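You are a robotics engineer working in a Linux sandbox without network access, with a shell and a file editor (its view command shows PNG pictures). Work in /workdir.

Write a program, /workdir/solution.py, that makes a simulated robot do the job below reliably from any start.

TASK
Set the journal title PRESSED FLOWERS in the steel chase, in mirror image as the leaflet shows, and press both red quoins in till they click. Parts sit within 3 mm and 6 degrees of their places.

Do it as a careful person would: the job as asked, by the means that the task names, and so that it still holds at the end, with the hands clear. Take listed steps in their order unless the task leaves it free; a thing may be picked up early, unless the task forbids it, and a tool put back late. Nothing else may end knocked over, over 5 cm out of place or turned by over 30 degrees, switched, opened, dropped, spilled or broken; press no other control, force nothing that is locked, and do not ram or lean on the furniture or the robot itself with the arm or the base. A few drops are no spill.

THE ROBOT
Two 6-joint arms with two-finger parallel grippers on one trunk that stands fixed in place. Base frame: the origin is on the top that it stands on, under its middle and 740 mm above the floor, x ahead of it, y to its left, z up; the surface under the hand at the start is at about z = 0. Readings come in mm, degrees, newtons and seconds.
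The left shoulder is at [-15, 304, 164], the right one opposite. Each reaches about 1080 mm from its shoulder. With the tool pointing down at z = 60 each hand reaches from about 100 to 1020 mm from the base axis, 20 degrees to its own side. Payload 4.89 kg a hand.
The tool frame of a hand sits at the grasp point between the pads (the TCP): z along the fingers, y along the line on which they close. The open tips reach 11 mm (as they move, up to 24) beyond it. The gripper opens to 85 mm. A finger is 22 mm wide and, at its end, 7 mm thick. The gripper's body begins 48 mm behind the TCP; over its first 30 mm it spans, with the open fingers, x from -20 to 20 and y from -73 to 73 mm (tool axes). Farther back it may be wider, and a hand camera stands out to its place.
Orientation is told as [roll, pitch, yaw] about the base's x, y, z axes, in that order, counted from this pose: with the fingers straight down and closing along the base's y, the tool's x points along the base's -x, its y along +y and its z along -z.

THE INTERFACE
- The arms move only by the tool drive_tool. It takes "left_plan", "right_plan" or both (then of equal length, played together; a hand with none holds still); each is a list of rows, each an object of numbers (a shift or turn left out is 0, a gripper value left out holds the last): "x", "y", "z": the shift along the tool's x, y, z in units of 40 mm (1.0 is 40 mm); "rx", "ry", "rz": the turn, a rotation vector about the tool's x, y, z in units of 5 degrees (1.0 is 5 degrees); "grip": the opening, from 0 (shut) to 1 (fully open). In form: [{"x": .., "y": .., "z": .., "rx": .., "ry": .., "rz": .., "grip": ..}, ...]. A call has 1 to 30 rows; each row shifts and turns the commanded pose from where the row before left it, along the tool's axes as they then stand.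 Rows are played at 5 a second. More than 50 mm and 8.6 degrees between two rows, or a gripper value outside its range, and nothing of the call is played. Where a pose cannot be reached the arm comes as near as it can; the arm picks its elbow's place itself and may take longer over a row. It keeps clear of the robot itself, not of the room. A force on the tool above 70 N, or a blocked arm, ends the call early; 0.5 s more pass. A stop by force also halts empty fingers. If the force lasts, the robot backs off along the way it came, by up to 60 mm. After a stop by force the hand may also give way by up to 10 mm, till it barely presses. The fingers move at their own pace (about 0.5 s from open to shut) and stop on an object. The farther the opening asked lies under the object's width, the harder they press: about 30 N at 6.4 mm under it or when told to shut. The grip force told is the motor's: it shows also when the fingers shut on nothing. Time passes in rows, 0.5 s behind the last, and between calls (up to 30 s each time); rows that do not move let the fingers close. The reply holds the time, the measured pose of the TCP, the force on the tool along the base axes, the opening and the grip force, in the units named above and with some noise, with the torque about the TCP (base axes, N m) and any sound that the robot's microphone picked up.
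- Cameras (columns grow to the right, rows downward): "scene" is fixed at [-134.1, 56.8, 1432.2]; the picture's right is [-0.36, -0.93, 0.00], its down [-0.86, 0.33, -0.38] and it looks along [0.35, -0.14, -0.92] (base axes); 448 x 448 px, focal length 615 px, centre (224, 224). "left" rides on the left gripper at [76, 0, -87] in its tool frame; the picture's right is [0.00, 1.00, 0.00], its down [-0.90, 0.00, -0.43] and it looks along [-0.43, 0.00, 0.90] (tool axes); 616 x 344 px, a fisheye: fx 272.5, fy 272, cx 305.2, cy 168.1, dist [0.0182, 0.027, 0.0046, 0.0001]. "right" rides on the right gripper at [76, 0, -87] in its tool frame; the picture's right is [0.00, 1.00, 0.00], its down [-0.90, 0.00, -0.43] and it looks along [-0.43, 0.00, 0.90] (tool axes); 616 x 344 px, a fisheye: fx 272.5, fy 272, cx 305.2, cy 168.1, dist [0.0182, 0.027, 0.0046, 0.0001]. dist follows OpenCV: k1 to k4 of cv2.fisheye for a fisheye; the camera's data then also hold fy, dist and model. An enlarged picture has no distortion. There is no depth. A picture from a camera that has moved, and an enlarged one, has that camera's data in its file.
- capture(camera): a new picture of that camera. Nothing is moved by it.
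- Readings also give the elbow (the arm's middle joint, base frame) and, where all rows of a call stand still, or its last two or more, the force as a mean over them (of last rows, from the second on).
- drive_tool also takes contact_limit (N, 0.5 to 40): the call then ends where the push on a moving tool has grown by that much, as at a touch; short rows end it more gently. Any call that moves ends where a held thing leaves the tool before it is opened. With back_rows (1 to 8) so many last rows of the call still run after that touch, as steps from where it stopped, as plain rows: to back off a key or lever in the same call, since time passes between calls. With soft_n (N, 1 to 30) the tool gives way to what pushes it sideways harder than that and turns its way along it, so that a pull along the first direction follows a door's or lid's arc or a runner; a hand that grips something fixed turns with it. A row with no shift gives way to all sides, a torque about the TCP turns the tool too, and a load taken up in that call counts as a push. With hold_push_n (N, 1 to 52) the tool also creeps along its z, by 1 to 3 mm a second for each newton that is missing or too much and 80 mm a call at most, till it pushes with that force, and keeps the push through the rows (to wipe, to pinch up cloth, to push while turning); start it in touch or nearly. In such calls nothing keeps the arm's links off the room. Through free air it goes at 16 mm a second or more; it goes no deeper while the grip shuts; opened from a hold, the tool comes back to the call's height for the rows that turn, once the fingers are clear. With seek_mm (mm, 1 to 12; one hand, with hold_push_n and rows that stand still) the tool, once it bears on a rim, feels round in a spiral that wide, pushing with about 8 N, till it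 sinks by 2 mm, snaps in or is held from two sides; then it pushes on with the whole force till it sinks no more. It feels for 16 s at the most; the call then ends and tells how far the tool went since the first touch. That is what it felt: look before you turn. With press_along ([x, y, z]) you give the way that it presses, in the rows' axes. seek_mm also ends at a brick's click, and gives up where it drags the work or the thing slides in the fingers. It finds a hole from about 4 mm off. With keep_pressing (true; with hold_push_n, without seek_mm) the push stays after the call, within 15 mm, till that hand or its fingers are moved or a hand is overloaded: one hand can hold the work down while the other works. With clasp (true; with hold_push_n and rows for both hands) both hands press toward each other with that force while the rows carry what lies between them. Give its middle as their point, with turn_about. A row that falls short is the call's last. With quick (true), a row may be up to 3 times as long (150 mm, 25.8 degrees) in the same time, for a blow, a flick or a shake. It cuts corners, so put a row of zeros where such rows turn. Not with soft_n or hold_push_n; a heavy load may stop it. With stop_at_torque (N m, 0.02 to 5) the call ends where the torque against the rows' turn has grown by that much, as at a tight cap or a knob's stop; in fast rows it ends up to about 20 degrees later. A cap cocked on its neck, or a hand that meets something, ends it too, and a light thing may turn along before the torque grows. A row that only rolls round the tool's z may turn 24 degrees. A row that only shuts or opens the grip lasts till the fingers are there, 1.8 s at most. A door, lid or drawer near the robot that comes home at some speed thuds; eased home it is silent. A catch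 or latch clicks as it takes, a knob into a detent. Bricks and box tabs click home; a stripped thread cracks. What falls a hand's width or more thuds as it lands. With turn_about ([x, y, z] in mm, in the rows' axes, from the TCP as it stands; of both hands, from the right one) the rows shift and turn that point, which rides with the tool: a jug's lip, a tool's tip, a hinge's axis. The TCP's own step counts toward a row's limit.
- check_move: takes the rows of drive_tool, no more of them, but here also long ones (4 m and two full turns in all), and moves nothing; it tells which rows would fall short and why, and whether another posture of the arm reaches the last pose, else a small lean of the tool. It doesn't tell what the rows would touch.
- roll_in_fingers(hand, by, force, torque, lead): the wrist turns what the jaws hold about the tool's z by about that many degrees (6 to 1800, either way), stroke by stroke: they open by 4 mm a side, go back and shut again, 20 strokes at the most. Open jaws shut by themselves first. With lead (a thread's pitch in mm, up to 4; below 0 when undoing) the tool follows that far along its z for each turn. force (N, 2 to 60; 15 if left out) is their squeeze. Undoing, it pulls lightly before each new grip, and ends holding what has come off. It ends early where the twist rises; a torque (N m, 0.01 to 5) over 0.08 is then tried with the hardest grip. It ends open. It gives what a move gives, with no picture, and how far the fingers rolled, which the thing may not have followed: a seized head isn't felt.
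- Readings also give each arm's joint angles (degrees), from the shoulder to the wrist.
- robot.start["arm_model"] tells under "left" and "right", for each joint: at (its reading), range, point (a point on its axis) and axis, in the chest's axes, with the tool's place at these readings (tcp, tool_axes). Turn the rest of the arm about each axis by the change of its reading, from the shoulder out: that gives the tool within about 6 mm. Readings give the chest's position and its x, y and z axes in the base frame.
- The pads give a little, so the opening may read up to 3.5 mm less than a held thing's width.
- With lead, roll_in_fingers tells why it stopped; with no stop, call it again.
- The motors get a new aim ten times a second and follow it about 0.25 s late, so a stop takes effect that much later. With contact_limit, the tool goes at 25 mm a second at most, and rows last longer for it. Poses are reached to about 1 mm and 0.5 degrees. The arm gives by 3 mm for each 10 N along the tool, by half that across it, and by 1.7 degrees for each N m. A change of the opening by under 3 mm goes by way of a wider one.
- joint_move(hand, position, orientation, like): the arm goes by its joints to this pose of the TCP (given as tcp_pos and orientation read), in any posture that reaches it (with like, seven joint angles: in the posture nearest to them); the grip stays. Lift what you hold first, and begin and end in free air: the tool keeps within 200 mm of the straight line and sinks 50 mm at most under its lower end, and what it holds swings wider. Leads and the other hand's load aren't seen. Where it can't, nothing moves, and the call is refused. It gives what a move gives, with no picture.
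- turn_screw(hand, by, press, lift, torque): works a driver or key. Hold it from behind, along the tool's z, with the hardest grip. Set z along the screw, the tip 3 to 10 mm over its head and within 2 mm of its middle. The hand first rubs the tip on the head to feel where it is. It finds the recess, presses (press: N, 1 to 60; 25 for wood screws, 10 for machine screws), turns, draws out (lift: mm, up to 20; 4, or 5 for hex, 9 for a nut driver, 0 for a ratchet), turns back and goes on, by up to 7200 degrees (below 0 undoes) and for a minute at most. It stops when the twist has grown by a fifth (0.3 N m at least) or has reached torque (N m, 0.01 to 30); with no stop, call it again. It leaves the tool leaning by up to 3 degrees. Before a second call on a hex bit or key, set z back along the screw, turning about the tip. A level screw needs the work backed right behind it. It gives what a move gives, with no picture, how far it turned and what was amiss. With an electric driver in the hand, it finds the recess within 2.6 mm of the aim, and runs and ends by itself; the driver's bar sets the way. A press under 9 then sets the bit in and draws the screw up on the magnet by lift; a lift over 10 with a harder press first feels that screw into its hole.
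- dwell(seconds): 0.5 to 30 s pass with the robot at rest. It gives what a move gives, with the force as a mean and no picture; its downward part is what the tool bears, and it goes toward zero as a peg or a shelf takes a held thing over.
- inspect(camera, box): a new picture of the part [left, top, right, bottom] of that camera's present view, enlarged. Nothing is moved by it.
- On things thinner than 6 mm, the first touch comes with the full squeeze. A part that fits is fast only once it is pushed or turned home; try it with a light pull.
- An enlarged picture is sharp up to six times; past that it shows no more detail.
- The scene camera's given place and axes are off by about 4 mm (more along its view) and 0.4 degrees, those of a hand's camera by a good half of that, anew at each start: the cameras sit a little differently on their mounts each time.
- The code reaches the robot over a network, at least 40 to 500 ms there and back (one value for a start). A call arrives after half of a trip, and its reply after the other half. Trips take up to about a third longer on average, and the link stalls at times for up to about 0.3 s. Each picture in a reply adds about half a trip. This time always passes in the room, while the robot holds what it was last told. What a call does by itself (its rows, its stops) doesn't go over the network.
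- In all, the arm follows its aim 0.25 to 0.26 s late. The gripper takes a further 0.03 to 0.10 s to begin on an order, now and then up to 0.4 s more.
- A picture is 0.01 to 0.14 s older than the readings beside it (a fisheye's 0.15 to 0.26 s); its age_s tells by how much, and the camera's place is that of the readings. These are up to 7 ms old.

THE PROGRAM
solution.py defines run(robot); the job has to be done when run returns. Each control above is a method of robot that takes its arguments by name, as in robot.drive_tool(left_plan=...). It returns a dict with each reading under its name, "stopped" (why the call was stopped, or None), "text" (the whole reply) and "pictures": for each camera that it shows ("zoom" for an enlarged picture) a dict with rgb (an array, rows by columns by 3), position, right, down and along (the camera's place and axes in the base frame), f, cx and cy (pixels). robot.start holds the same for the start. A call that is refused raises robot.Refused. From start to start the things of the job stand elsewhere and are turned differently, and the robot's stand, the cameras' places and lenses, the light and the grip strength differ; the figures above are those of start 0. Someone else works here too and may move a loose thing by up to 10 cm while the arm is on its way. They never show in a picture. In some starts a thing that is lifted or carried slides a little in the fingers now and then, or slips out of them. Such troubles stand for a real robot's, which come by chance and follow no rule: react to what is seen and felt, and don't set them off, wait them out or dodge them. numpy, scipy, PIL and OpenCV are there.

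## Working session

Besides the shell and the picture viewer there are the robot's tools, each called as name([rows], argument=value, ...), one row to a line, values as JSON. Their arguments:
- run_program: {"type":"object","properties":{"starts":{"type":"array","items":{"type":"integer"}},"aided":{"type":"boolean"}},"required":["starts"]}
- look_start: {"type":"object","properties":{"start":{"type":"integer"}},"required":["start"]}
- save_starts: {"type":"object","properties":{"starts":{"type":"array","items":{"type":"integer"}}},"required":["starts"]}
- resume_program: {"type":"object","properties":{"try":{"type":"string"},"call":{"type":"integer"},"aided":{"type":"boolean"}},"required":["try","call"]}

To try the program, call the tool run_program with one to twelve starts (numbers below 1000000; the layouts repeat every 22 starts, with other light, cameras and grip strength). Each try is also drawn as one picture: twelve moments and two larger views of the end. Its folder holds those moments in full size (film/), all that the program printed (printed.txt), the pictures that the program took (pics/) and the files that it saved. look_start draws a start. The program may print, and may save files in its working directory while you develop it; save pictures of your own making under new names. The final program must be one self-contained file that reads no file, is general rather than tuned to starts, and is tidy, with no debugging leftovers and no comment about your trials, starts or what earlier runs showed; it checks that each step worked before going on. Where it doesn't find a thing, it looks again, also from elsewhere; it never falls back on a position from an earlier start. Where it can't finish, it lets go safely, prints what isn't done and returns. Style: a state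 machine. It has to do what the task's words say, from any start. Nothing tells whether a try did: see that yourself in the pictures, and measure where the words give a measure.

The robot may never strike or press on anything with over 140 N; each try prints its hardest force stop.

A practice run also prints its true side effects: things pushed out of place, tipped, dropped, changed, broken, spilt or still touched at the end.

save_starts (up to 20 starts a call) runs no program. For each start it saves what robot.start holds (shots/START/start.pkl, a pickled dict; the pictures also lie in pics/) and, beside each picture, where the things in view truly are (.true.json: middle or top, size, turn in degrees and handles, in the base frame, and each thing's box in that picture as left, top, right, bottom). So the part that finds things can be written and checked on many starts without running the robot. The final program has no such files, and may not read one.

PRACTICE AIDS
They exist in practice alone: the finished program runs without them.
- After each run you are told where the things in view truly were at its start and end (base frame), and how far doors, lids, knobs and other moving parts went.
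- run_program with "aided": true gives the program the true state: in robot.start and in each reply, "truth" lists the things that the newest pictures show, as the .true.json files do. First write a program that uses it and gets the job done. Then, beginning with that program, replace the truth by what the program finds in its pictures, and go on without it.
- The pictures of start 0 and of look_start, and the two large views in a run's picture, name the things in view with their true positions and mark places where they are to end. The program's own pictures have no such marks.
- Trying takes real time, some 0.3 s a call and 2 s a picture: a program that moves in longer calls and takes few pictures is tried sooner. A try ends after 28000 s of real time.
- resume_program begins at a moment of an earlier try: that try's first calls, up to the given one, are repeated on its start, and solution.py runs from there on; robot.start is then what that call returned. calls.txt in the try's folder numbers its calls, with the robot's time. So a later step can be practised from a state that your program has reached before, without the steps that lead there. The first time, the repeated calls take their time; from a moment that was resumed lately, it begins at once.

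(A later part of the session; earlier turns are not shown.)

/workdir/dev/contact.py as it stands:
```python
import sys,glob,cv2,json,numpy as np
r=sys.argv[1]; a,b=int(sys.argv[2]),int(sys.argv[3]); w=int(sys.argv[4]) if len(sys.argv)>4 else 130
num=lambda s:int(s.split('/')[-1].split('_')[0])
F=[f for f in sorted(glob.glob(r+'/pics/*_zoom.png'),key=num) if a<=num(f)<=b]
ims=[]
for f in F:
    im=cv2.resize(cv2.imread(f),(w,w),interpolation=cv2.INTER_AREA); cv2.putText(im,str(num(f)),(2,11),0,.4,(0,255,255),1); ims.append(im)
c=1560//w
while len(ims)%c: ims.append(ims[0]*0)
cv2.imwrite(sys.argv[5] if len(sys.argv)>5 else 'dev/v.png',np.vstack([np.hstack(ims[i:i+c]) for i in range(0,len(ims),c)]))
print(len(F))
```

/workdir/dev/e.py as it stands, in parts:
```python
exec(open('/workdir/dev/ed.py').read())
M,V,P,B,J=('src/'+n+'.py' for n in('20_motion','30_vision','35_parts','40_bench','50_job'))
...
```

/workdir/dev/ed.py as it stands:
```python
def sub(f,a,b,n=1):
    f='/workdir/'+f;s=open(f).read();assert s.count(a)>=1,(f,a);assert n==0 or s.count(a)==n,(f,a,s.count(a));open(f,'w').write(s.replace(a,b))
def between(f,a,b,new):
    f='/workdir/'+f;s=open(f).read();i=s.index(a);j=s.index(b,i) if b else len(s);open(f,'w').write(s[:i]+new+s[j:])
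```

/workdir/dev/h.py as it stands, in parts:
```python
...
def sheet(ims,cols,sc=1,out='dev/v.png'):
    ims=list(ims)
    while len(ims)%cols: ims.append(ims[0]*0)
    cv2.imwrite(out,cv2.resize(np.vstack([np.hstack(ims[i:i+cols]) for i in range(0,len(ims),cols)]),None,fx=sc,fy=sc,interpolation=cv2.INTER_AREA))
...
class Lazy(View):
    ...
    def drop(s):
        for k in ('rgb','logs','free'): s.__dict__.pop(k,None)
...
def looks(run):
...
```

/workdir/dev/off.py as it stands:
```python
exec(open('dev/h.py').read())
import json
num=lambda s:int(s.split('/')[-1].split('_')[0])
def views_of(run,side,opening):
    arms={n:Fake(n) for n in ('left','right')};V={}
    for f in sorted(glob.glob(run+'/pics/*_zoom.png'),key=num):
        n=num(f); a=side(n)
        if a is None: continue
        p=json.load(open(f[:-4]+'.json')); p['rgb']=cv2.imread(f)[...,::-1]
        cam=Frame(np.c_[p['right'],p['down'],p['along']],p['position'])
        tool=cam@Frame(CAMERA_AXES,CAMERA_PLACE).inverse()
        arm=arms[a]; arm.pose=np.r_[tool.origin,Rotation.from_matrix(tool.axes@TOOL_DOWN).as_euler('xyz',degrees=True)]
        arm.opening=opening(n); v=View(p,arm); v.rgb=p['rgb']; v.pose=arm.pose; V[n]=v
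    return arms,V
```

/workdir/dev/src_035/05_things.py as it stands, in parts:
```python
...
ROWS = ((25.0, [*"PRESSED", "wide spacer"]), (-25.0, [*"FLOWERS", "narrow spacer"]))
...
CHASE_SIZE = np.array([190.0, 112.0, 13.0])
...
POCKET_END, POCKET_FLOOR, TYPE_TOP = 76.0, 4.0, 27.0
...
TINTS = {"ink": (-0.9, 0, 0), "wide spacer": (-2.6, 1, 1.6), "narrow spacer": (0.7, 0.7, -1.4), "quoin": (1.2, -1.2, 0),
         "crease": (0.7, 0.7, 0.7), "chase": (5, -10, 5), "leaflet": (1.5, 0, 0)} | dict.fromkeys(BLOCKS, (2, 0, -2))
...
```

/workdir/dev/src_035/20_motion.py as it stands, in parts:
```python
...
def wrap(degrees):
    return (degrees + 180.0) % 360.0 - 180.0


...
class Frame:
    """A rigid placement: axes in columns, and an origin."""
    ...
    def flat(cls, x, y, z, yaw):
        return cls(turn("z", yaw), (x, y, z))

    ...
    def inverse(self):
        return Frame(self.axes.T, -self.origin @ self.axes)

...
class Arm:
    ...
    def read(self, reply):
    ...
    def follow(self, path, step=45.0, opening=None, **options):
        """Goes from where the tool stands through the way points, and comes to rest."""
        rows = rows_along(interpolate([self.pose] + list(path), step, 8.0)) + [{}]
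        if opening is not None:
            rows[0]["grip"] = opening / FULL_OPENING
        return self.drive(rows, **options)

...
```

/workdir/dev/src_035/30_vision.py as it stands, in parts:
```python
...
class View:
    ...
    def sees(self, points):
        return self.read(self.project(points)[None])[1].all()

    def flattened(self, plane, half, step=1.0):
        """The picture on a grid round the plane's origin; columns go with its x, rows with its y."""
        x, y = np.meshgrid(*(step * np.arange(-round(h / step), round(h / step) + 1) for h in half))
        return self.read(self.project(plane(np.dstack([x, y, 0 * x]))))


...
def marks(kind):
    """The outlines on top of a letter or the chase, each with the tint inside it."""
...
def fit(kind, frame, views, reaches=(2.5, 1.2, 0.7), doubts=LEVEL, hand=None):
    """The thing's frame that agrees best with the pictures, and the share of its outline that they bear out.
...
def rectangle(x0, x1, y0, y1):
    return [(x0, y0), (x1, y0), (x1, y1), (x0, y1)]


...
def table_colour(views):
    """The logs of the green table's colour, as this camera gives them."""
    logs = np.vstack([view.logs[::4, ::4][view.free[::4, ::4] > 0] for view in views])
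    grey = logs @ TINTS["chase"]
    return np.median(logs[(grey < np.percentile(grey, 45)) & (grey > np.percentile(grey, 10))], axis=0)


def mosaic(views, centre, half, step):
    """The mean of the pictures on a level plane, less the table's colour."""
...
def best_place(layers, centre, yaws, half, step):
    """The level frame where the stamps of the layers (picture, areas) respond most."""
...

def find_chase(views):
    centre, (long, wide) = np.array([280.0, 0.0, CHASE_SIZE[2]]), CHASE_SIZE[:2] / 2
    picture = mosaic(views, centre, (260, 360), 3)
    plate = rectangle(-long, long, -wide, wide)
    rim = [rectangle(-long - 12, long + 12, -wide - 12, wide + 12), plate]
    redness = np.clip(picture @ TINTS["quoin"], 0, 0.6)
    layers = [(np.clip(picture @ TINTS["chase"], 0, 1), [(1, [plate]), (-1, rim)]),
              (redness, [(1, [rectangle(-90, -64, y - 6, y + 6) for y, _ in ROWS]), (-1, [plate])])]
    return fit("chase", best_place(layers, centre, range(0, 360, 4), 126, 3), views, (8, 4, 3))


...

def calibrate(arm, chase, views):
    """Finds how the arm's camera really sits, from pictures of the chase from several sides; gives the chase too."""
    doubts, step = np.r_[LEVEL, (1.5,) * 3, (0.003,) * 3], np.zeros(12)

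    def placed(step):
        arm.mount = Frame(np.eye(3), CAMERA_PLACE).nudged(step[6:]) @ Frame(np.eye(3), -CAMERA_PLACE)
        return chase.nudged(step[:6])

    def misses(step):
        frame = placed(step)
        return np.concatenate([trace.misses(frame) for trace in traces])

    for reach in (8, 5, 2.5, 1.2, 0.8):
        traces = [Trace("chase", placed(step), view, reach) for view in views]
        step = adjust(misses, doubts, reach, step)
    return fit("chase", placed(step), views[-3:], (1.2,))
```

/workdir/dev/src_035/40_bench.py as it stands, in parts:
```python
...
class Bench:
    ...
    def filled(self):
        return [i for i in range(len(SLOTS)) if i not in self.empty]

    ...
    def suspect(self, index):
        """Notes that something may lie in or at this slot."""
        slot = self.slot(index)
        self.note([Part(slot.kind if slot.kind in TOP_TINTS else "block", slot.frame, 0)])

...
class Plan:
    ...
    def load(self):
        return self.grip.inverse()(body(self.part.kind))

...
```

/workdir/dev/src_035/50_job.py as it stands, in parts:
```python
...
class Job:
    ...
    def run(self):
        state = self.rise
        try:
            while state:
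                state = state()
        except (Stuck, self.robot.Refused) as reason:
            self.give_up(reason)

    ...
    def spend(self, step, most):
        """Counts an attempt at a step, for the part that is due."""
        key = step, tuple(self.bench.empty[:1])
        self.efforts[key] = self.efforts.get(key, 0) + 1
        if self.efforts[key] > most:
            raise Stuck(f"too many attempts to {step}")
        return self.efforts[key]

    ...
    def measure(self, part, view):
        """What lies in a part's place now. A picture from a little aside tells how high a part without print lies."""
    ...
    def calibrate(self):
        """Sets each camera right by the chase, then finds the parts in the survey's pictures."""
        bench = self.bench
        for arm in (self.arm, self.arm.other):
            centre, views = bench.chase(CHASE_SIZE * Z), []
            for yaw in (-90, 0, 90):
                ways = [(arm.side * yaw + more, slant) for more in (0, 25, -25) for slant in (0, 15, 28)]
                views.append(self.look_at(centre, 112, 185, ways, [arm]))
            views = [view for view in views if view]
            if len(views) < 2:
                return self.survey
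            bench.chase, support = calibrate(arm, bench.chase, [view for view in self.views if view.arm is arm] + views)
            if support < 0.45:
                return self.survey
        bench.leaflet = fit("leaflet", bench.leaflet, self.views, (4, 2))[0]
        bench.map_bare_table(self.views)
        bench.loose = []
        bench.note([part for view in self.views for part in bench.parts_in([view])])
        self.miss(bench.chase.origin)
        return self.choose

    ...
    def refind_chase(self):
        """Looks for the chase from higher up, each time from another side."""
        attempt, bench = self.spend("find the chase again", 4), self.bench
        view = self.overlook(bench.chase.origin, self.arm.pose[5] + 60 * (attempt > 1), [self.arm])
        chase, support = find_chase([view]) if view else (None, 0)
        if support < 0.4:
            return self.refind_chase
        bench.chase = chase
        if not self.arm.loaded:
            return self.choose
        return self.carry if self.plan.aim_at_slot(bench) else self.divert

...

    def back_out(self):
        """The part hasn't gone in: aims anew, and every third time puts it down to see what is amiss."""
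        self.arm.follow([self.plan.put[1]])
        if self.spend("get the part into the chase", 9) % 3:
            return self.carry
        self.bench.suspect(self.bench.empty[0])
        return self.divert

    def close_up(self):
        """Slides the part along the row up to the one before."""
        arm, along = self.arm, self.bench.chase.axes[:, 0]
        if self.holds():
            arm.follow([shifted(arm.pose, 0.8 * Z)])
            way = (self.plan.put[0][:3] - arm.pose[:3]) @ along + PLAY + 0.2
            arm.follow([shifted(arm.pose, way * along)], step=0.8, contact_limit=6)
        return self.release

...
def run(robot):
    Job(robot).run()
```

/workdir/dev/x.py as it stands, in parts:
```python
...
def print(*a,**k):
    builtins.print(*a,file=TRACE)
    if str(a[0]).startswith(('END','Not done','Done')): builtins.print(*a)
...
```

View /workdir/dev/v.png

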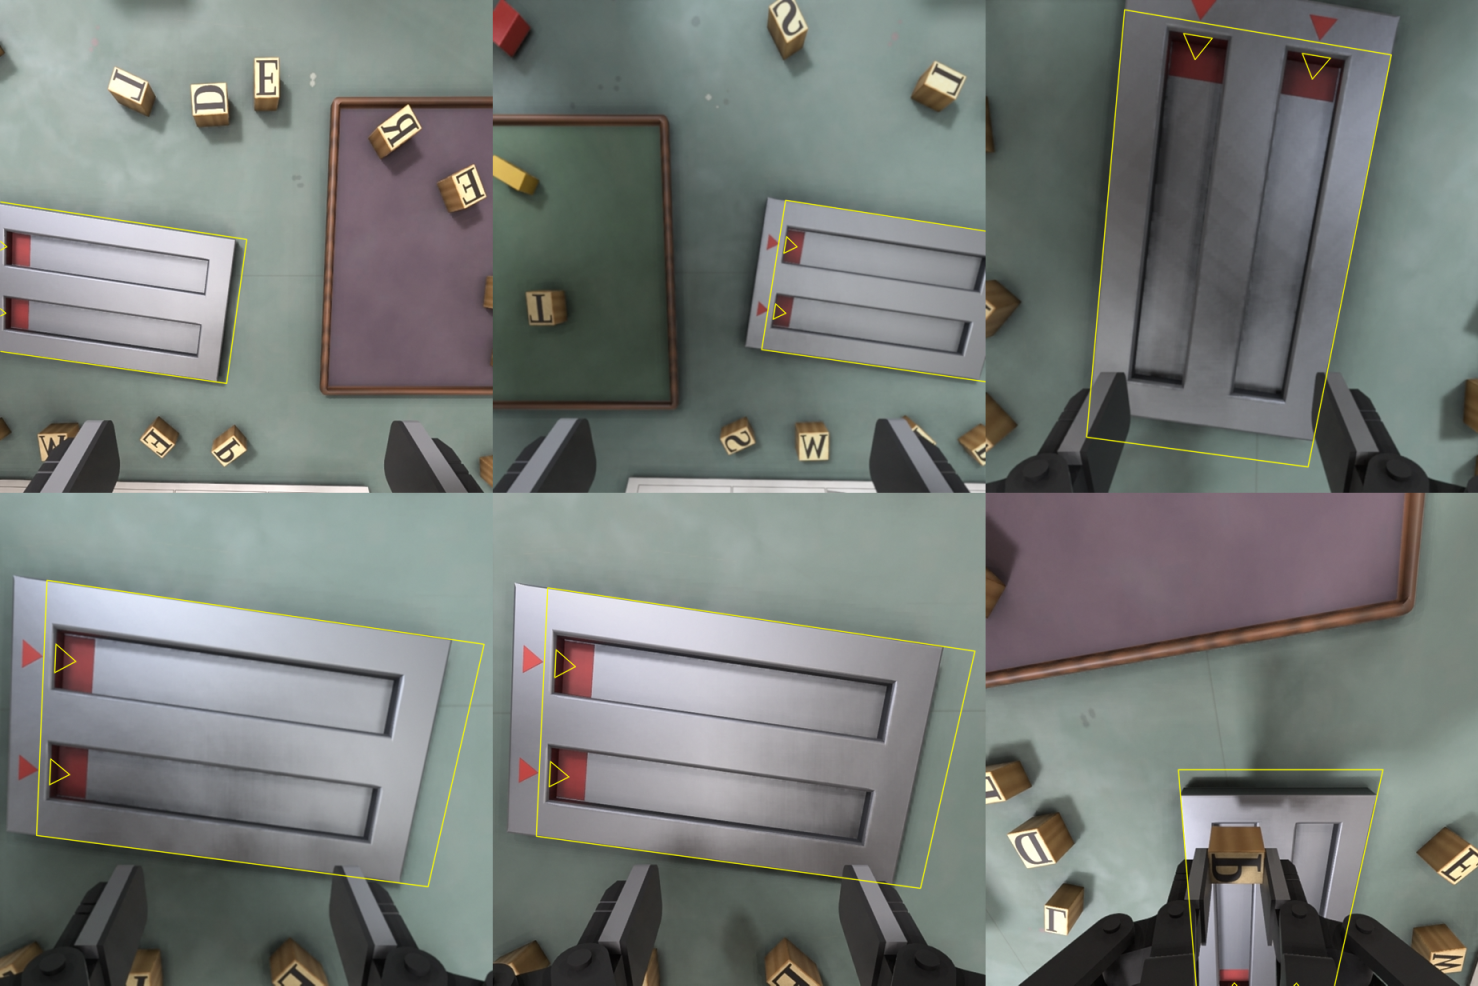

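View /workdir/dev/v2.png

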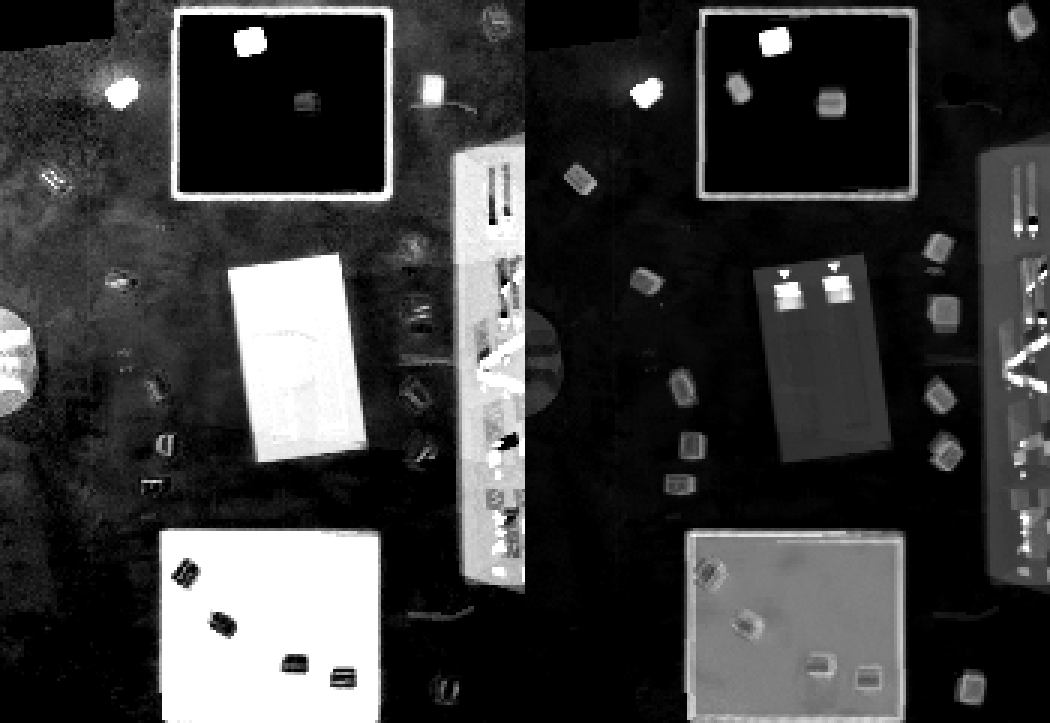

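```bash
cd /workdir && nproc && cat > dev/tc.py <<'E'
exec(open('dev/off.py').read())
from multiprocessing import Pool
def coarse(views,new):
    centre, (long, wide) = np.array([280.0, 0.0, CHASE_SIZE[2]]), CHASE_SIZE[:2] / 2
    picture = mosaic(views, centre, (260, 360), 3)
    plate = rectangle(-long, long, -wide, wide)
    rim = [rectangle(-long - 12, long + 12, -wide - 12, wide + 12), plate]
    redness = np.clip(picture @ TINTS["quoin"], 0, 0.6)
    red=[rectangle(-90, -64, y - 6, y + 6) for y, _ in ROWS] if not new else [rectangle(-76, -61, y - 11, y + 11) for y, _ in ROWS]+[l for _,l in marks('chase')[1:]]
    layers = [(np.clip(picture @ TINTS["chase"], 0, 1), [(1, [plate]), (-1, rim)]), (redness, [(1, red), (-1, [plate])])]
    return best_place(layers, centre, range(0, 360, 4), 126, 3)
def one(run):
    cv2.setNumThreads(1)
    F=sorted(glob.glob(run+'/pics/*_zoom.png'),key=num)[:16]; ns=[num(f) for f in F]
    if len(ns)<16: return run,'few'
    side={n:('left' if i<5 or i>12 else 'right') for i,n in enumerate(ns)}
    arms,V=views_of(run,side.get,lambda n:85 if n<=ns[9] else 60)
    if V[ns[9]].pose[2]<200 or V[ns[10]].pose[2]>150: return run,'odd'
    S=[V[n] for n in ns[:10]]
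    for a in arms.values(): a.table=table_colour([v for v in S if v.arm is a])
    old,new=coarse(S,0),coarse(S,1)
    fits=[fit('chase',new@Frame.flat(x,0,0,0),S,(8,4,3)) for x in (0,-12,12)]
    c,s=max(fits,key=lambda f:f[1])
    c2,s2=calibrate(arms['right'],c,[v for v in V.values() if v.arm is arms['right']])
    rel=lambda f:np.r_[c2.inverse()(f.origin)[:2],wrap(f.yaw-c2.yaw)].round(1).tolist()
    return run[5:],'old',rel(old),'new',rel(new),[(rel(f)[0],round(s,2)) for f,s in fits],'cal',round(s2,2)
if __name__=='__main__':
    with Pool(4) as p:
        for r in p.imap(one,sys.argv[1:]): print(*r,flush=True)
E
export OMP_NUM_THREADS=1; time python3 dev/tc.py runs/035_* runs/032_* runs/031_* runs/034_* runs/026_* | sed 's/np.float64//g'
```

```text
2
035_start230 old [-13.6, -0.3, -1.2] new [-16.6, -3.4, -1.2] [(-15.0, (0.12)), (-31.0, (0.1)), (-2.4, (0.14))] cal 0.52
035_start231 old [0.6, -2.3, -2.0] new [0.6, -2.3, -2.0] [(-0.4, (0.31)), (-0.4, (0.3)), (13.2, (0.25))] cal 0.81
035_start232 old [0.0, -0.4, 0.4] new [0.0, -0.4, 0.4] [(-1.0, (0.47)), (-1.0, (0.47)), (15.2, (0.31))] cal 0.91
035_start233 old [1.0, 3.5, -0.7] new [1.0, 3.5, -0.7] [(2.0, (0.35)), (-10.5, (0.17)), (16.2, (0.17))] cal 0.69
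035_start234 old [2.8, -1.9, 0.9] new [-0.2, -1.8, 0.9] [(1.8, (0.31)), (-18.6, (0.15)), (3.8, (0.26))] cal 0.76
035_start235 old [1.6, -2.1, -1.5] new [1.6, -2.1, -1.5] [(1.6, (0.6)), (1.6, (0.6)), (16.9, (0.29))] cal 0.84
035_start236 old [0.7, 3.4, -1.5] new [0.7, 3.4, -1.5] [(1.5, (0.53)), (-17.7, (0.32)), (14.1, (0.37))] cal 0.87
035_start237 old [3.4, 2.5, 0.5] new [3.4, 2.5, 0.5] [(3.2, (0.14)), (3.0, (0.16)), (20.9, (0.16))] cal 0.9
035_start238 old [-1.9, -0.2, -1.3] new [-1.9, -0.2, -1.3] [(-1.9, (0.2)), (-1.9, (0.21)), (11.2, (0.13))] cal 0.85
035_start239 old [1.7, 0.3, -2.1] new [-1.3, -2.7, -2.1] [(0.4, (0.59)), (-13.9, (0.36)), (13.5, (0.46))] cal 0.89
035_start240 old [9.2, 0.3, 2.1] new [-2.7, -1.4, -1.9] [(-2.5, (0.54)), (-16.1, (0.33)), (10.6, (0.4))] cal 0.88
035_start241 old [0.3, 1.9, 1.3] new [0.3, 1.9, 1.3] [(-1.7, (0.28)), (-2.1, (0.28)), (16.5, (0.24))] cal 0.85
032_start125 old [-1.2, -1.6, -1.6] new [-1.2, -1.6, -1.6] [(-1.7, (0.27)), (-1.7, (0.26)), (16.2, (0.18))] cal 0.84
032_start126 old [-1.0, 0.0, -1.6] new [-1.0, 0.0, -1.6] [(-1.0, (0.65)), (-1.0, (0.66)), (12.2, (0.39))] cal 0.9
032_start127 old [-1.0, 2.9, 0.4] new [-1.0, 2.9, 0.4] [(-0.3, (0.7)), (-0.3, (0.7)), (17.3, (0.42))] cal 0.84
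032_start128 old [6.1, 0.8, -1.1] new [3.1, 0.7, -1.1] [(4.6, (0.42)), (4.6, (0.42)), (16.7, (0.33))] cal 0.83
032_start129 old [0.9, 0.4, -1.8] new [0.9, -2.6, -1.8] [(-0.5, (0.64)), (-0.5, (0.64)), (12.9, (0.54))] cal 0.79
032_start130 old [0.2, -1.4, -1.9] new [0.2, -1.4, -1.9] [(-1.3, (0.18)), (-1.3, (0.18)), (12.0, (0.13))] cal 0.71
032_start131 old [0.9, 1.4, 1.2] new [0.9, 1.4, 1.2] [(0.9, (0.57)), (-16.2, (0.25)), (14.7, (0.28))] cal 0.72
032_start132 old [2.3, -3.4, -0.2] new [1.7, -0.4, -0.2] [(1.7, (0.19)), (1.0, (0.17)), (16.5, (0.09))] cal 0.62
032_start133 old [2.1, -1.2, -1.2] new [-0.8, -1.5, -1.2] [(1.0, (0.46)), (1.1, (0.45)), (13.4, (0.33))] cal 0.84
032_start134 old [1.7, 0.0, 0.8] new [1.7, 0.0, 0.8] [(0.6, (0.28)), (0.6, (0.28)), (13.5, (0.24))] cal 0.82
032_start500140 old [4.6, 0.8, 0.9] new [1.6, 0.9, 0.9] [(2.9, (0.42)), (-17.3, (0.2)), (18.1, (0.15))] cal 0.87
032_start731012 old [3.5, -2.1, -1.2] new [0.5, -5.2, -1.2] [(0.9, (0.72)), (0.9, (0.72)), (14.5, (0.57))] cal 0.88
031_start113 old [1.1, 1.7, -2.0] new [-1.9, -1.3, -2.0] [(-0.4, (0.31)), (-0.4, (0.31)), (12.5, (0.23))] cal 0.87
031_start114 old [3.8, -1.7, 1.9] new [0.8, 1.3, 1.9] [(2.1, (0.55)), (2.1, (0.55)), (15.3, (0.24))] cal 0.79
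031_start115 old [5.6, 0.4, -1.4] new [5.6, 0.4, -1.4] [(5.3, (0.54)), (5.3, (0.54)), (22.7, (0.27))] cal 0.89
031_start116 old [1.0, -1.0, -0.9] new [1.0, -1.0, -0.9] [(2.3, (0.28)), (-10.4, (0.14)), (15.5, (0.23))] cal 0.8
031_start117 old [0.9, 0.2, 2.1] new [-2.1, -2.8, -1.9] [(-1.6, (0.24)), (-1.6, (0.24)), (11.7, (0.16))] cal 0.88
031_start118 old [0.7, -0.5, -0.8] new [0.7, -0.5, -0.8] [(0.7, (0.22)), (0.4, (0.21)), (14.7, (0.14))] cal 0.88
031_start119 old [-0.2, -0.4, -0.5] new [-0.2, -0.4, -0.5] [(-2.8, (0.33)), (-2.8, (0.34)), (11.2, (0.26))] cal 0.8
031_start120 old [-2.4, -0.9, -1.1] new [-5.4, -1.0, -1.1] [(-3.9, (0.36)), (-21.5, (0.2)), (11.7, (0.22))] cal 0.89
031_start121 old [2.0, -1.7, 2.0] new [2.0, -1.7, 2.0] [(2.2, (0.12)), (2.2, (0.12)), (15.3, (0.09))] cal 0.57
031_start122 old [-0.4, -1.5, 0.4] new [-0.4, -1.5, 0.4] [(-0.9, (0.46)), (-0.9, (0.46)), (12.3, (0.29))] cal 0.76
031_start123 old [-1.6, 1.3, -0.4] new [-1.6, 1.3, -0.4] [(-1.7, (0.33)), (-2.2, (0.41)), (16.4, (0.19))] cal 0.79
031_start124 old [0.4, -1.3, 0.9] new [0.4, 1.6, 0.9] [(0.5, (0.2)), (0.0, (0.22)), (17.4, (0.17))] cal 0.9
034_start107 old [-1.4, 1.4, -2.0] new [-1.4, 1.4, -2.0] [(-1.6, (0.17)), (-1.6, (0.17)), (11.3, (0.12))] cal 0.86
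034_start112 old [1.9, 2.2, 0.8] new [1.9, 2.2, 0.8] [(3.1, (0.5)), (-8.5, (0.35)), (16.1, (0.36))] cal 0.92
034_start135 old [1.0, 0.2, -1.9] new [1.0, 0.2, -1.9] [(2.4, (0.69)), (2.4, (0.69)), (15.1, (0.61))] cal 0.79
034_start136 old [3.7, 0.4, 2.0] new [3.7, 0.4, 2.0] [(1.8, (0.66)), (1.8, (0.66)), (16.0, (0.31))] cal 0.78
034_start137 old [2.5, -0.9, -1.4] new [1.9, -3.9, -1.4] [(1.1, (0.62)), (1.1, (0.62)), (18.7, (0.37))] cal 0.82
034_start138 old [-1.8, 2.7, -0.8] new [-4.7, 2.2, -0.8] [(-2.9, (0.19)), (-11.5, (0.1)), (-2.5, (0.19))] cal 0.87
034_start140 old [0.9, -0.6, -0.6] new [-2.1, -0.5, -0.6] [(-0.0, (0.22)), (-18.4, (0.14)), (11.5, (0.15))] cal 0.88
034_start142 old [3.6, 0.7, -1.1] new [3.6, 0.7, -1.1] [(4.4, (0.39)), (-8.8, (0.15)), (17.7, (0.23))] cal 0.8
034_start144 old [-3.5, 2.7, 0.3] new [-3.5, 2.7, 0.3] [(-2.7, (0.61)), (-18.4, (0.35)), (10.7, (0.38))] cal 0.86
034_start145 old [0.6, -2.8, -0.5] new [0.6, -2.8, -0.5] [(2.0, (0.32)), (-0.2, (0.19)), (19.8, (0.18))] cal 0.77
034_start148 old [1.3, -0.8, -1.5] new [1.3, -0.8, -1.5] [(0.4, (0.32)), (0.4, (0.32)), (14.1, (0.24))] cal 0.88
034_start97 old [1.8, -1.0, -0.6] new [1.8, -1.0, -0.6] [(0.8, (0.57)), (0.9, (0.58)), (15.3, (0.37))] cal 0.87
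runs/026_start28 few
runs/026_start30 few
runs/026_start34 few
runs/026_start38 few
runs/026_start40 few
runs/026_start42 few
runs/026_start66 few
runs/026_start67 few
runs/026_start68 few
runs/026_start69 few
runs/026_start70 few
runs/026_start71 few
real	0m37.287s
user	1m11.520s
sys	0m1.513s
```

```bash
cd /workdir && python3 - <<'E'
exec(open('dev/ed.py').read())
sub('src/30_vision.py','''def find_chase(views):
''','''def surest(measure, chase):
    """Measures the chase from the best of three places along it, since its red marks can be taken for one another."""
    along = max((0, -14, 14), key=lambda x: measure(chase @ Frame.flat(x, 0, 0, 0))[1] - 0.1 * bool(x))
    return measure(chase @ Frame.flat(along, 0, 0, 0))


def find_chase(views):
''')
sub('src/30_vision.py','''    redness = np.clip(picture @ TINTS["quoin"], 0, 0.6)
    layers = [(np.clip(picture @ TINTS["chase"], 0, 1), [(1, [plate]), (-1, rim)]),
              (redness, [(1, [rectangle(-90, -64, y - 6, y + 6) for y, _ in ROWS]), (-1, [plate])])]
    return fit("chase", best_place(layers, centre, range(0, 360, 4), 126, 3), views, (8, 4, 3))
''','''    reds = [rectangle(-POCKET_END, -61, y - 11, y + 11) for y, _ in ROWS] + [arrow for _, arrow in marks("chase")[1:]]
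    layers = [(np.clip(picture @ TINTS["chase"], 0, 1), [(1, [plate]), (-1, rim)]),
              (np.clip(picture @ TINTS["quoin"], 0, 0.6), [(1, reds), (-1, [plate])])]
    rough = best_place(layers, centre, range(0, 360, 4), 126, 3)
    return surest(lambda chase: fit("chase", chase, views, (8, 4, 3)), rough)
''')
sub('src/50_job.py','''            bench.chase, support = calibrate(arm, bench.chase, [view for view in self.views if view.arm is arm] + views)
''','''            views = [view for view in self.views if view.arm is arm] + views
            bench.chase, support = surest(functools.partial(calibrate, arm, views), bench.chase)
''')
sub('src/30_vision.py','def calibrate(arm, chase, views):','def calibrate(arm, views, chase):')
E
cat > dev/tc2.py <<'E'
exec(open('dev/off.py').read())
from multiprocessing import Pool
def one(run):
    cv2.setNumThreads(1)
    F=sorted(glob.glob(run+'/pics/*_zoom.png'),key=num)[:16]; ns=[num(f) for f in F]
    if len(ns)<16: return run,'few'
    side={n:('left' if i<5 or i>12 else 'right') for i,n in enumerate(ns)}
    arms,V=views_of(run,side.get,lambda n:85 if n<=ns[9] else 60)
    if V[ns[9]].pose[2]<200 or V[ns[10]].pose[2]>150: return run,'odd'
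    S=[V[n] for n in ns[:10]]
    for a in arms.values(): a.table=table_colour([v for v in S if v.arm is a])
    c0,s0=find_chase(S); c=c0; out=[]
    for a in ('right','left'):
        vs=[v for v in V.values() if v.arm is arms[a]]
        alls=[calibrate(arms[a],vs,c@Frame.flat(x,0,0,0)) for x in (0,-14,14)]
        c,s=surest(functools.partial(calibrate,arms[a],vs),c)
        out.append([(round(float(c.inverse()(f.origin)[0])),round(float(s),2)) for f,s in alls])
    return run[5:],c.origin[:2].round(),c.inverse()(c0.origin)[:2].round(1),round(s0,2),out
if __name__=='__main__':
    with Pool(2) as p:
        for r in p.imap(one,sys.argv[1:]): print(*r,flush=True)
E
export OMP_NUM_THREADS=1; time python3 dev/tc2.py runs/035_* runs/032_start13[0-2] runs/031_start121 runs/031_start115
```

```text
035_start230 [260.  46.] [-0.8 -1.6] 0.12 [[(0, 0.86), (-23, 0.57), (14, 0.52)], [(0, 0.92), (-14, 0.59), (19, 0.63)]]
035_start231 [300.  10.] [0.2 0.8] 0.31 [[(0, 0.81), (-19, 0.52), (19, 0.55)], [(0, 0.82), (0, 0.82), (19, 0.63)]]
035_start232 [268.  54.] [-1.3 -1. ] 0.47 [[(0, 0.91), (-17, 0.59), (14, 0.55)], [(0, 0.88), (-17, 0.63), (19, 0.59)]]
035_start233 [301. -88.] [2.1 2. ] 0.35 [[(0, 0.69), (-16, 0.52), (19, 0.52)], [(0, 0.82), (-14, 0.54), (19, 0.6)]]
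035_start234 [264.  63.] [ 1.7 -1.3] 0.31 [[(0, 0.76), (0, 0.76), (19, 0.54)], [(0, 0.81), (-18, 0.58), (19, 0.62)]]
035_start235 [329.  78.] [2.3 0.2] 0.6 [[(0, 0.84), (-10, 0.52), (19, 0.6)], [(0, 0.9), (-18, 0.57), (19, 0.62)]]
035_start236 [199.  13.] [1.3 3. ] 0.53 [[(0, 0.87), (0, 0.87), (19, 0.63)], [(0, 0.85), (-18, 0.55), (19, 0.59)]]
035_start237 [333. -90.] [2.8 1.1] 0.14 [[(0, 0.9), (0, 0.9), (19, 0.61)], [(0, 0.84), (-17, 0.57), (19, 0.6)]]
035_start238 [289.  -7.] [-1.5  0.7] 0.2 [[(0, 0.85), (-18, 0.54), (19, 0.59)], [(0, 0.65), (0, 0.65), (19, 0.47)]]
035_start239 [300.  11.] [0.6 0.2] 0.59 [[(0, 0.89), (-16, 0.55), (19, 0.61)], [(0, 0.9), (-14, 0.53), (14, 0.58)]]
035_start240 [315.  -3.] [-3.  -0.1] 0.54 [[(0, 0.88), (-17, 0.63), (14, 0.5)], [(0, 0.91), (-18, 0.66), (14, 0.51)]]
035_start241 [233.  56.] [-2.  -0.6] 0.28 [[(0, 0.85), (-17, 0.56), (14, 0.58)], [(0, 0.88), (-18, 0.58), (19, 0.62)]]
032_start130 [315.  -3.] [-1.6  0.6] 0.18 [[(0, 0.71), (-17, 0.55), (14, 0.52)], [(0, 0.85), (-17, 0.59), (19, 0.62)]]
032_start131 [232.  56.] [ 0.6 -0.6] 0.57 [[(0, 0.72), (-17, 0.56), (19, 0.54)], [(0, 0.83), (-17, 0.59), (19, 0.63)]]
032_start132 [295. -50.] [ 1.6 -1.9] 0.19 [[(0, 0.62), (-12, 0.46), (19, 0.49)], [(0, 0.77), (-13, 0.5), (19, 0.59)]]
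031_start121 [300.  11.] [ 2.1 -1. ] 0.12 [[(0, 0.57), (0, 0.57), (19, 0.5)], [(0, 0.89), (-16, 0.55), (19, 0.61)]]
031_start115 [ 195. -129.] [5.7 0.9] 0.54 [[(0, 0.89), (0, 0.89), (19, 0.63)], [(0, 0.85), (0, 0.85), (19, 0.64)]]
real	0m24.967s
user	0m46.624s
sys	0m0.433s
```

```bash
cd /workdir && cat > dev/tc3.py <<'E'
exec(open('dev/h.py').read())
from multiprocessing import Pool
def one(run):
    cv2.setNumThreads(1); out=[]; tr=[]
    for v in looks(run):
        c=v.job.bench.chase
        if c is None or v.state not in ('search','refind_chase'): continue
        top=c(marks('chase')[0][1])
        if not v.sees(top): v.drop(); continue
        f,s=find_chase([v]); v.drop()
        out.append((len(v.job.bench.filled()),np.r_[c.inverse()(f.origin)[:2],wrap(f.yaw-c.yaw)].round(1).tolist(),round(float(s),2)))
    return run[5:],out
if __name__=='__main__':
    with Pool(2) as p:
        for r in p.imap(one,sys.argv[1:]): print(*r,flush=True)
E
export OMP_NUM_THREADS=1; time python3 dev/tc3.py runs/034_* runs/028_*
```

```text
034_start107 [(0, [0.0, -0.1, -0.1], 0.92), (2, [-0.5, -0.1, -0.0], 0.92), (3, [-0.2, 0.0, 0.0], 0.92), (4, [-0.2, -0.3, -0.1], 0.92), (7, [-0.6, 0.1, -0.1], 0.86), (12, [0.3, 0.0, -0.0], 0.93), (13, [0.1, -0.1, -0.0], 0.86)]
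034_start112 [(7, [-0.1, -0.1, -0.1], 0.91), (10, [0.2, -0.3, -0.0], 0.92), (15, [-0.0, 0.6, 0.1], 0.86), (16, [-0.5, 0.3, 0.2], 0.86)]
034_start135 [(2, [0.0, -0.3, -0.1], 0.8), (4, [0.5, -0.1, -0.2], 0.93), (7, [-0.6, -1.0, 0.0], 0.92), (13, [0.7, -0.5, 0.1], 0.91)]
034_start136 [(0, [-0.1, 0.2, -0.2], 0.92), (3, [-0.5, -0.2, -0.0], 0.94), (4, [-0.1, -0.5, -0.0], 0.91)]
034_start137 [(7, [0.5, -0.2, 0.1], 0.92), (15, [0.7, 0.2, 0.1], 0.88)]
034_start138 [(1, [-0.0, 0.2, -0.1], 0.89), (3, [-0.7, 0.4, -0.1], 0.89), (5, [-0.1, -0.3, 0.1], 0.84), (6, [-0.0, -0.3, 0.0], 0.88), (15, [-0.1, -0.5, -0.2], 0.79), (17, [0.1, 0.1, -0.0], 0.91)]
034_start140 [(13, [-0.0, -0.3, 0.1], 0.93)]
034_start142 [(2, [0.4, 0.2, -0.1], 0.94), (4, [-0.1, -0.4, 0.1], 0.94), (6, [-0.1, -0.2, 0.0], 0.94), (7, [0.4, -0.1, 0.1], 0.93)]
034_start144 [(0, [-0.1, -0.0, 0.0], 0.87), (1, [-0.4, -0.1, -0.1], 0.91), (16, [-0.1, -0.8, 0.1], 0.91)]
034_start145 [(7, [-0.5, 0.7, 0.1], 0.92), (11, [-0.8, -0.2, 0.0], 0.88), (14, [-0.4, 0.4, 0.0], 0.85)]
034_start148 [(0, [0.1, -67.3, 0.0], 0.92), (4, [0.3, 0.4, -0.0], 0.92), (6, [0.1, -0.2, -0.1], 0.81), (12, [0.4, 0.3, -0.0], 0.93)]
034_start97 [(14, [0.7, 0.5, 0.1], 0.81), (16, [-0.1, -0.3, -0.1], 0.9)]
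028_start101 [(1, [-0.1, 0.5, 0.0], 0.91), (14, [-0.1, 0.8, 0.1], 0.9)]
028_start102 [(8, [-0.3, 0.4, 0.1], 0.87), (11, [0.8, 0.1, 0.1], 0.92), (15, [-0.0, -0.3, 0.1], 0.94), (17, [-0.2, -0.7, 0.0], 0.86)]
028_start103 [(0, [-0.2, -0.4, 0.0], 0.91), (6, [-0.4, -0.7, 0.1], 0.89), (8, [-0.6, -0.6, -0.0], 0.91)]
028_start105 [(1, [-0.7, 0.1, 0.0], 0.93), (3, [-0.5, -0.3, -0.0], 0.92), (11, [-0.2, 0.2, 0.0], 0.92), (13, [0.1, -0.2, 0.0], 0.89), (14, [-0.2, -0.1, 0.1], 0.91)]
028_start107 [(0, [0.2, 0.1, -0.1], 0.88), (0, [0.3, -0.4, -0.0], 0.91)]
028_start109 []
028_start110 [(7, [-0.8, -0.0, 0.0], 0.85), (14, [-0.2, -0.3, -0.0], 0.9), (14, [-0.3, -0.1, -0.1], 0.9), (14, [0.1, -0.2, -0.2], 0.92), (17, [-0.5, 0.2, -0.0], 0.89), (17, [-0.3, -0.2, -0.1], 0.88), (17, [0.2, -0.5, -0.2], 0.89)]
028_start112 [(7, [-0.0, 0.2, -0.0], 0.94), (10, [-0.7, 0.0, 0.1], 0.95), (15, [-0.3, -0.0, 0.1], 0.88), (16, [-0.5, -0.0, 0.1], 0.86)]
028_start95 [(7, [-0.1, -0.1, 0.1], 0.91), (8, [-0.2, 0.1, 0.1], 0.91), (8, [0.1, 0.1, 0.1], 0.9), (14, [-0.1, -0.2, 0.1], 0.87), (15, [-0.0, 0.2, 0.0], 0.94), (17, [-0.0, 0.4, 0.1], 0.94)]
028_start97 [(10, [0.0, 0.4, -0.1], 0.91), (14, [0.5, -0.0, -0.0], 0.84), (16, [0.5, 0.1, -0.1], 0.92)]
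028_start98 [(1, [0.3, -0.1, 0.1], 0.91), (7, [0.5, -0.0, -0.0], 0.91), (14, [0.0, -0.1, -0.0], 0.92), (14, [0.1, -0.2, -0.0], 0.88)]
028_start99 [(3, [0.0, -0.3, 0.0], 0.89), (6, [0.5, -0.1, 0.0], 0.94), (7, [-0.7, -0.3, -0.5], 0.93)]
real	0m23.305s
user	0m39.865s
sys	0m2.167s
```

```bash
cd /workdir && python3 - <<'E'
exec(open('dev/ed.py').read())
between('src/50_job.py','    def back_out(self):','    def close_up(self):','''    def back_out(self):
        """The part hasn't gone in. By turns: aims anew, finds the chase anew, puts it down to see what is amiss."""
        self.arm.follow([self.plan.put[1]])
        attempt = self.spend("get the part into the chase", 9)
        if attempt % 3:
            return self.carry if attempt % 3 == 1 else self.refind_chase
        self.bench.suspect(self.bench.empty[0])
        return self.divert

''')
sub('src/50_job.py','self.spend("find the chase again", 4)','self.spend("find the chase again", 7)')
E
grep -n "def refind_chase" -A14 src/50_job.py; python3 dev/contact.py runs/035_start241 60 2000 120 dev/v.png
```

```text
390:    def refind_chase(self):
391-        """Looks for the chase from higher up, each time from another side."""
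392-        attempt, bench = self.spend("find the chase again", 7), self.bench
393-        view = self.overlook(bench.chase.origin, self.arm.pose[5] + 60 * (attempt > 1), [self.arm])
394-        chase, support = find_chase([view]) if view else (None, 0)
395-        if support < 0.4:
396-            return self.refind_chase
397-        bench.chase = chase
398-        if not self.arm.loaded:
399-            return self.choose
400-        return self.carry if self.plan.aim_at_slot(bench) else self.divert
401-
402-    def lower(self):
403-        """Takes the part down into the pocket; at the rim the hand pushes a little, then feels for the way in."""
404-        arm, (pose, above) = self.arm, self.plan.put
120
```

View /workdir/dev/v.png

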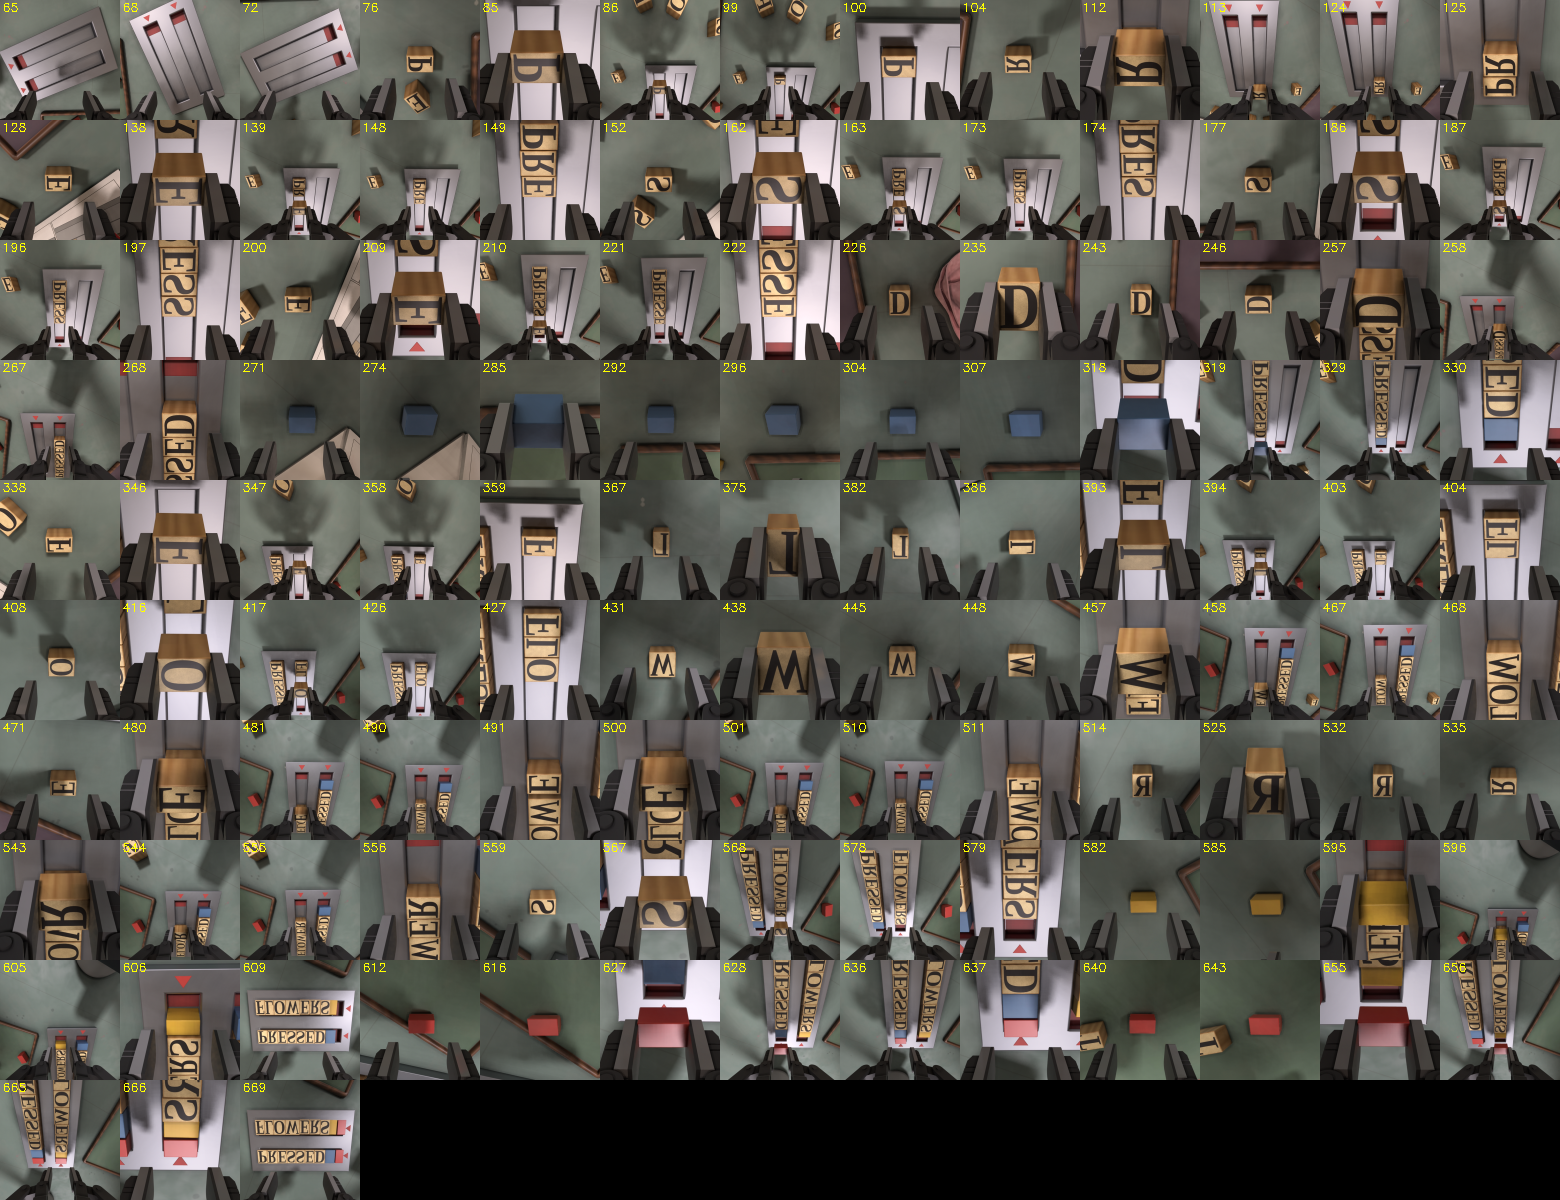

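```bash
cd /workdir && cat > dev/to.py <<'E'
exec(open('dev/off.py').read())
T={230:(394,370,11.5,1),231:(374,133,11.5,47),232:(135,2,11.5,57),233:(117,157,11.5,-35),234:(287,366,17.5,180),235:(413,463,11.5,172),236:(181,163,11.5,108),237:(170,-90,11.5,-31),238:(351,121,11.5,16),239:(415,11,11.5,163),240:(463,326,11.5,10),241:(407,127,11.5,-4)}
ims=[];L=[]
for s,t in T.items():
    run=f'runs/035_start{s}'; fr=Frame.flat(*t); best=None
    for f in glob.glob(run+'/pics/*_zoom.json'):
        p=json.load(open(f)); cam=Frame(np.c_[p['right'],p['down'],p['along']],p['position']); l=cam.inverse()(fr.origin)
        px=np.array([p['cx'],p['cy']])+p['f']*l[:2]/l[2]
        if l[2]>0 and np.abs(px-308).max()<80 and p['f']/l[2]>3.2 and (best is None or num(f)<best): best=num(f)
    if best is None: continue
    v=views_of(run,lambda n:'left' if n==best else None,lambda n:36)[1][best]
    fr,sup=fit('O',fr,[v],(4,2.5,1.2,.7),(20,20,0,0,0,0.001))
    lg,_=v.flattened(fr@Frame.flat(0,0,11.5,0),(11,13),0.12); lg=lg-np.median(lg[80:140,75:110],axis=(0,1))+np.log([215,185,140])
    print(s,best,round(sup,2))
    if sup>.7: L.append(lg)
    ims.append(np.clip(np.exp(lg),0,255)[::-1,:,::-1].astype(np.uint8))
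m=np.mean(L,0); ims+= [np.clip(np.exp(x),0,255)[::-1,:,::-1].astype(np.uint8) for x in (m,m[::-1,::-1])]+[np.clip(128+400*(m-m[::-1,::-1]),0,255).astype(np.uint8)]
sheet(ims,8)
E
python3 dev/to.py
```

```text
230 349 0.36
231 361 0.15
232 433 0.97
233 353 0.57
234 348 0.71
235 356 0.97
236 374 0.97
237 370 0.55
238 363 0.93
239 366 0.92
240 572 0.66
241 408 0.91
```

View /workdir/dev/v.png

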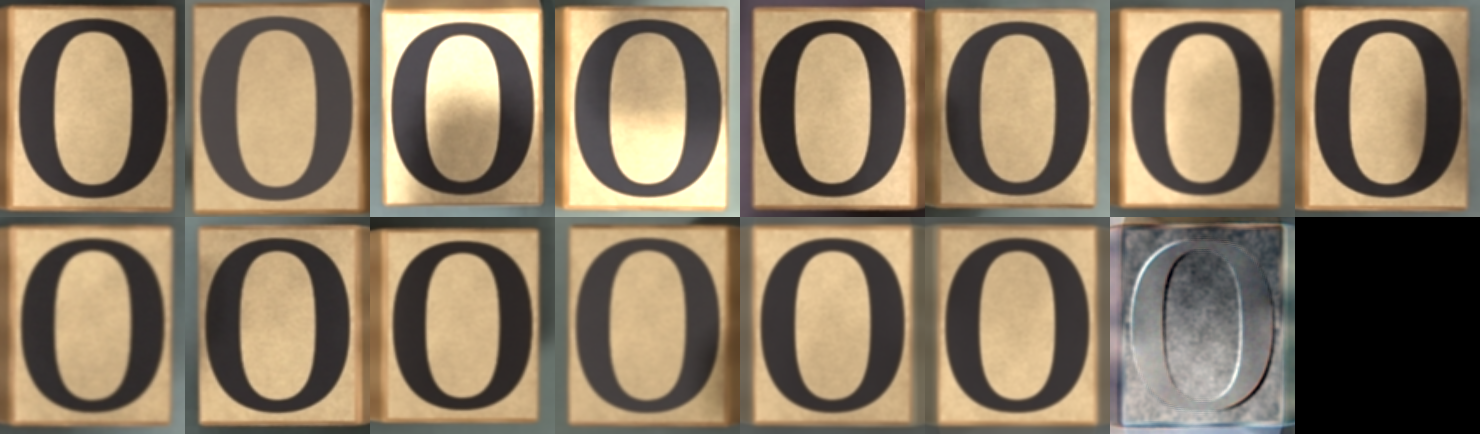

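```bash
cd /workdir && grep -n "HOOK\|UNTIL\|LIMIT" dev/trace.py; cat dev/poptest.py | head -20
```

```text
66:    if 'HOOK' in globals(): HOOK(job)
70:            if n in('choose',) and f>=globals().get('UNTIL',99): break
71:            if time.time()-t0>globals().get('LIMIT',3000): print('END by time limit');break
LIMIT=900
def HOOK(job):
    job.bench.empty=[16,17]
    press=Job.press
    def test(self):
        nxt=press(self);robot=self.robot;a=self.arm.name
        P=builtins.print
        def go(tag,rows,**k):
            r=robot.drive_tool(**{a+'_plan':rows},**k);P(tag,r[a+'_tcp_pos'][2],r[a+'_ft_force'],r[a+'_opening'],repr(r.get('heard')),bool(r['stopped']));return r
        P('clicked',self.arm.clicked,self.arm.pose)
        go('still',[{},{},{}])
        for rep in range(1):
            for i in range(9):
                r=go('up',[{'z':-0.8/40},{},{},{}])
                if r.get('heard'): break
            for i in range(9):
                r=go('down',[{'z':1/40},{},{},{}])
                if r.get('heard') or r[a+'_ft_force'][2]>20: break
        for i in range(9):
            r=go('up',[{'z':-0.8/40},{},{},{}])
```

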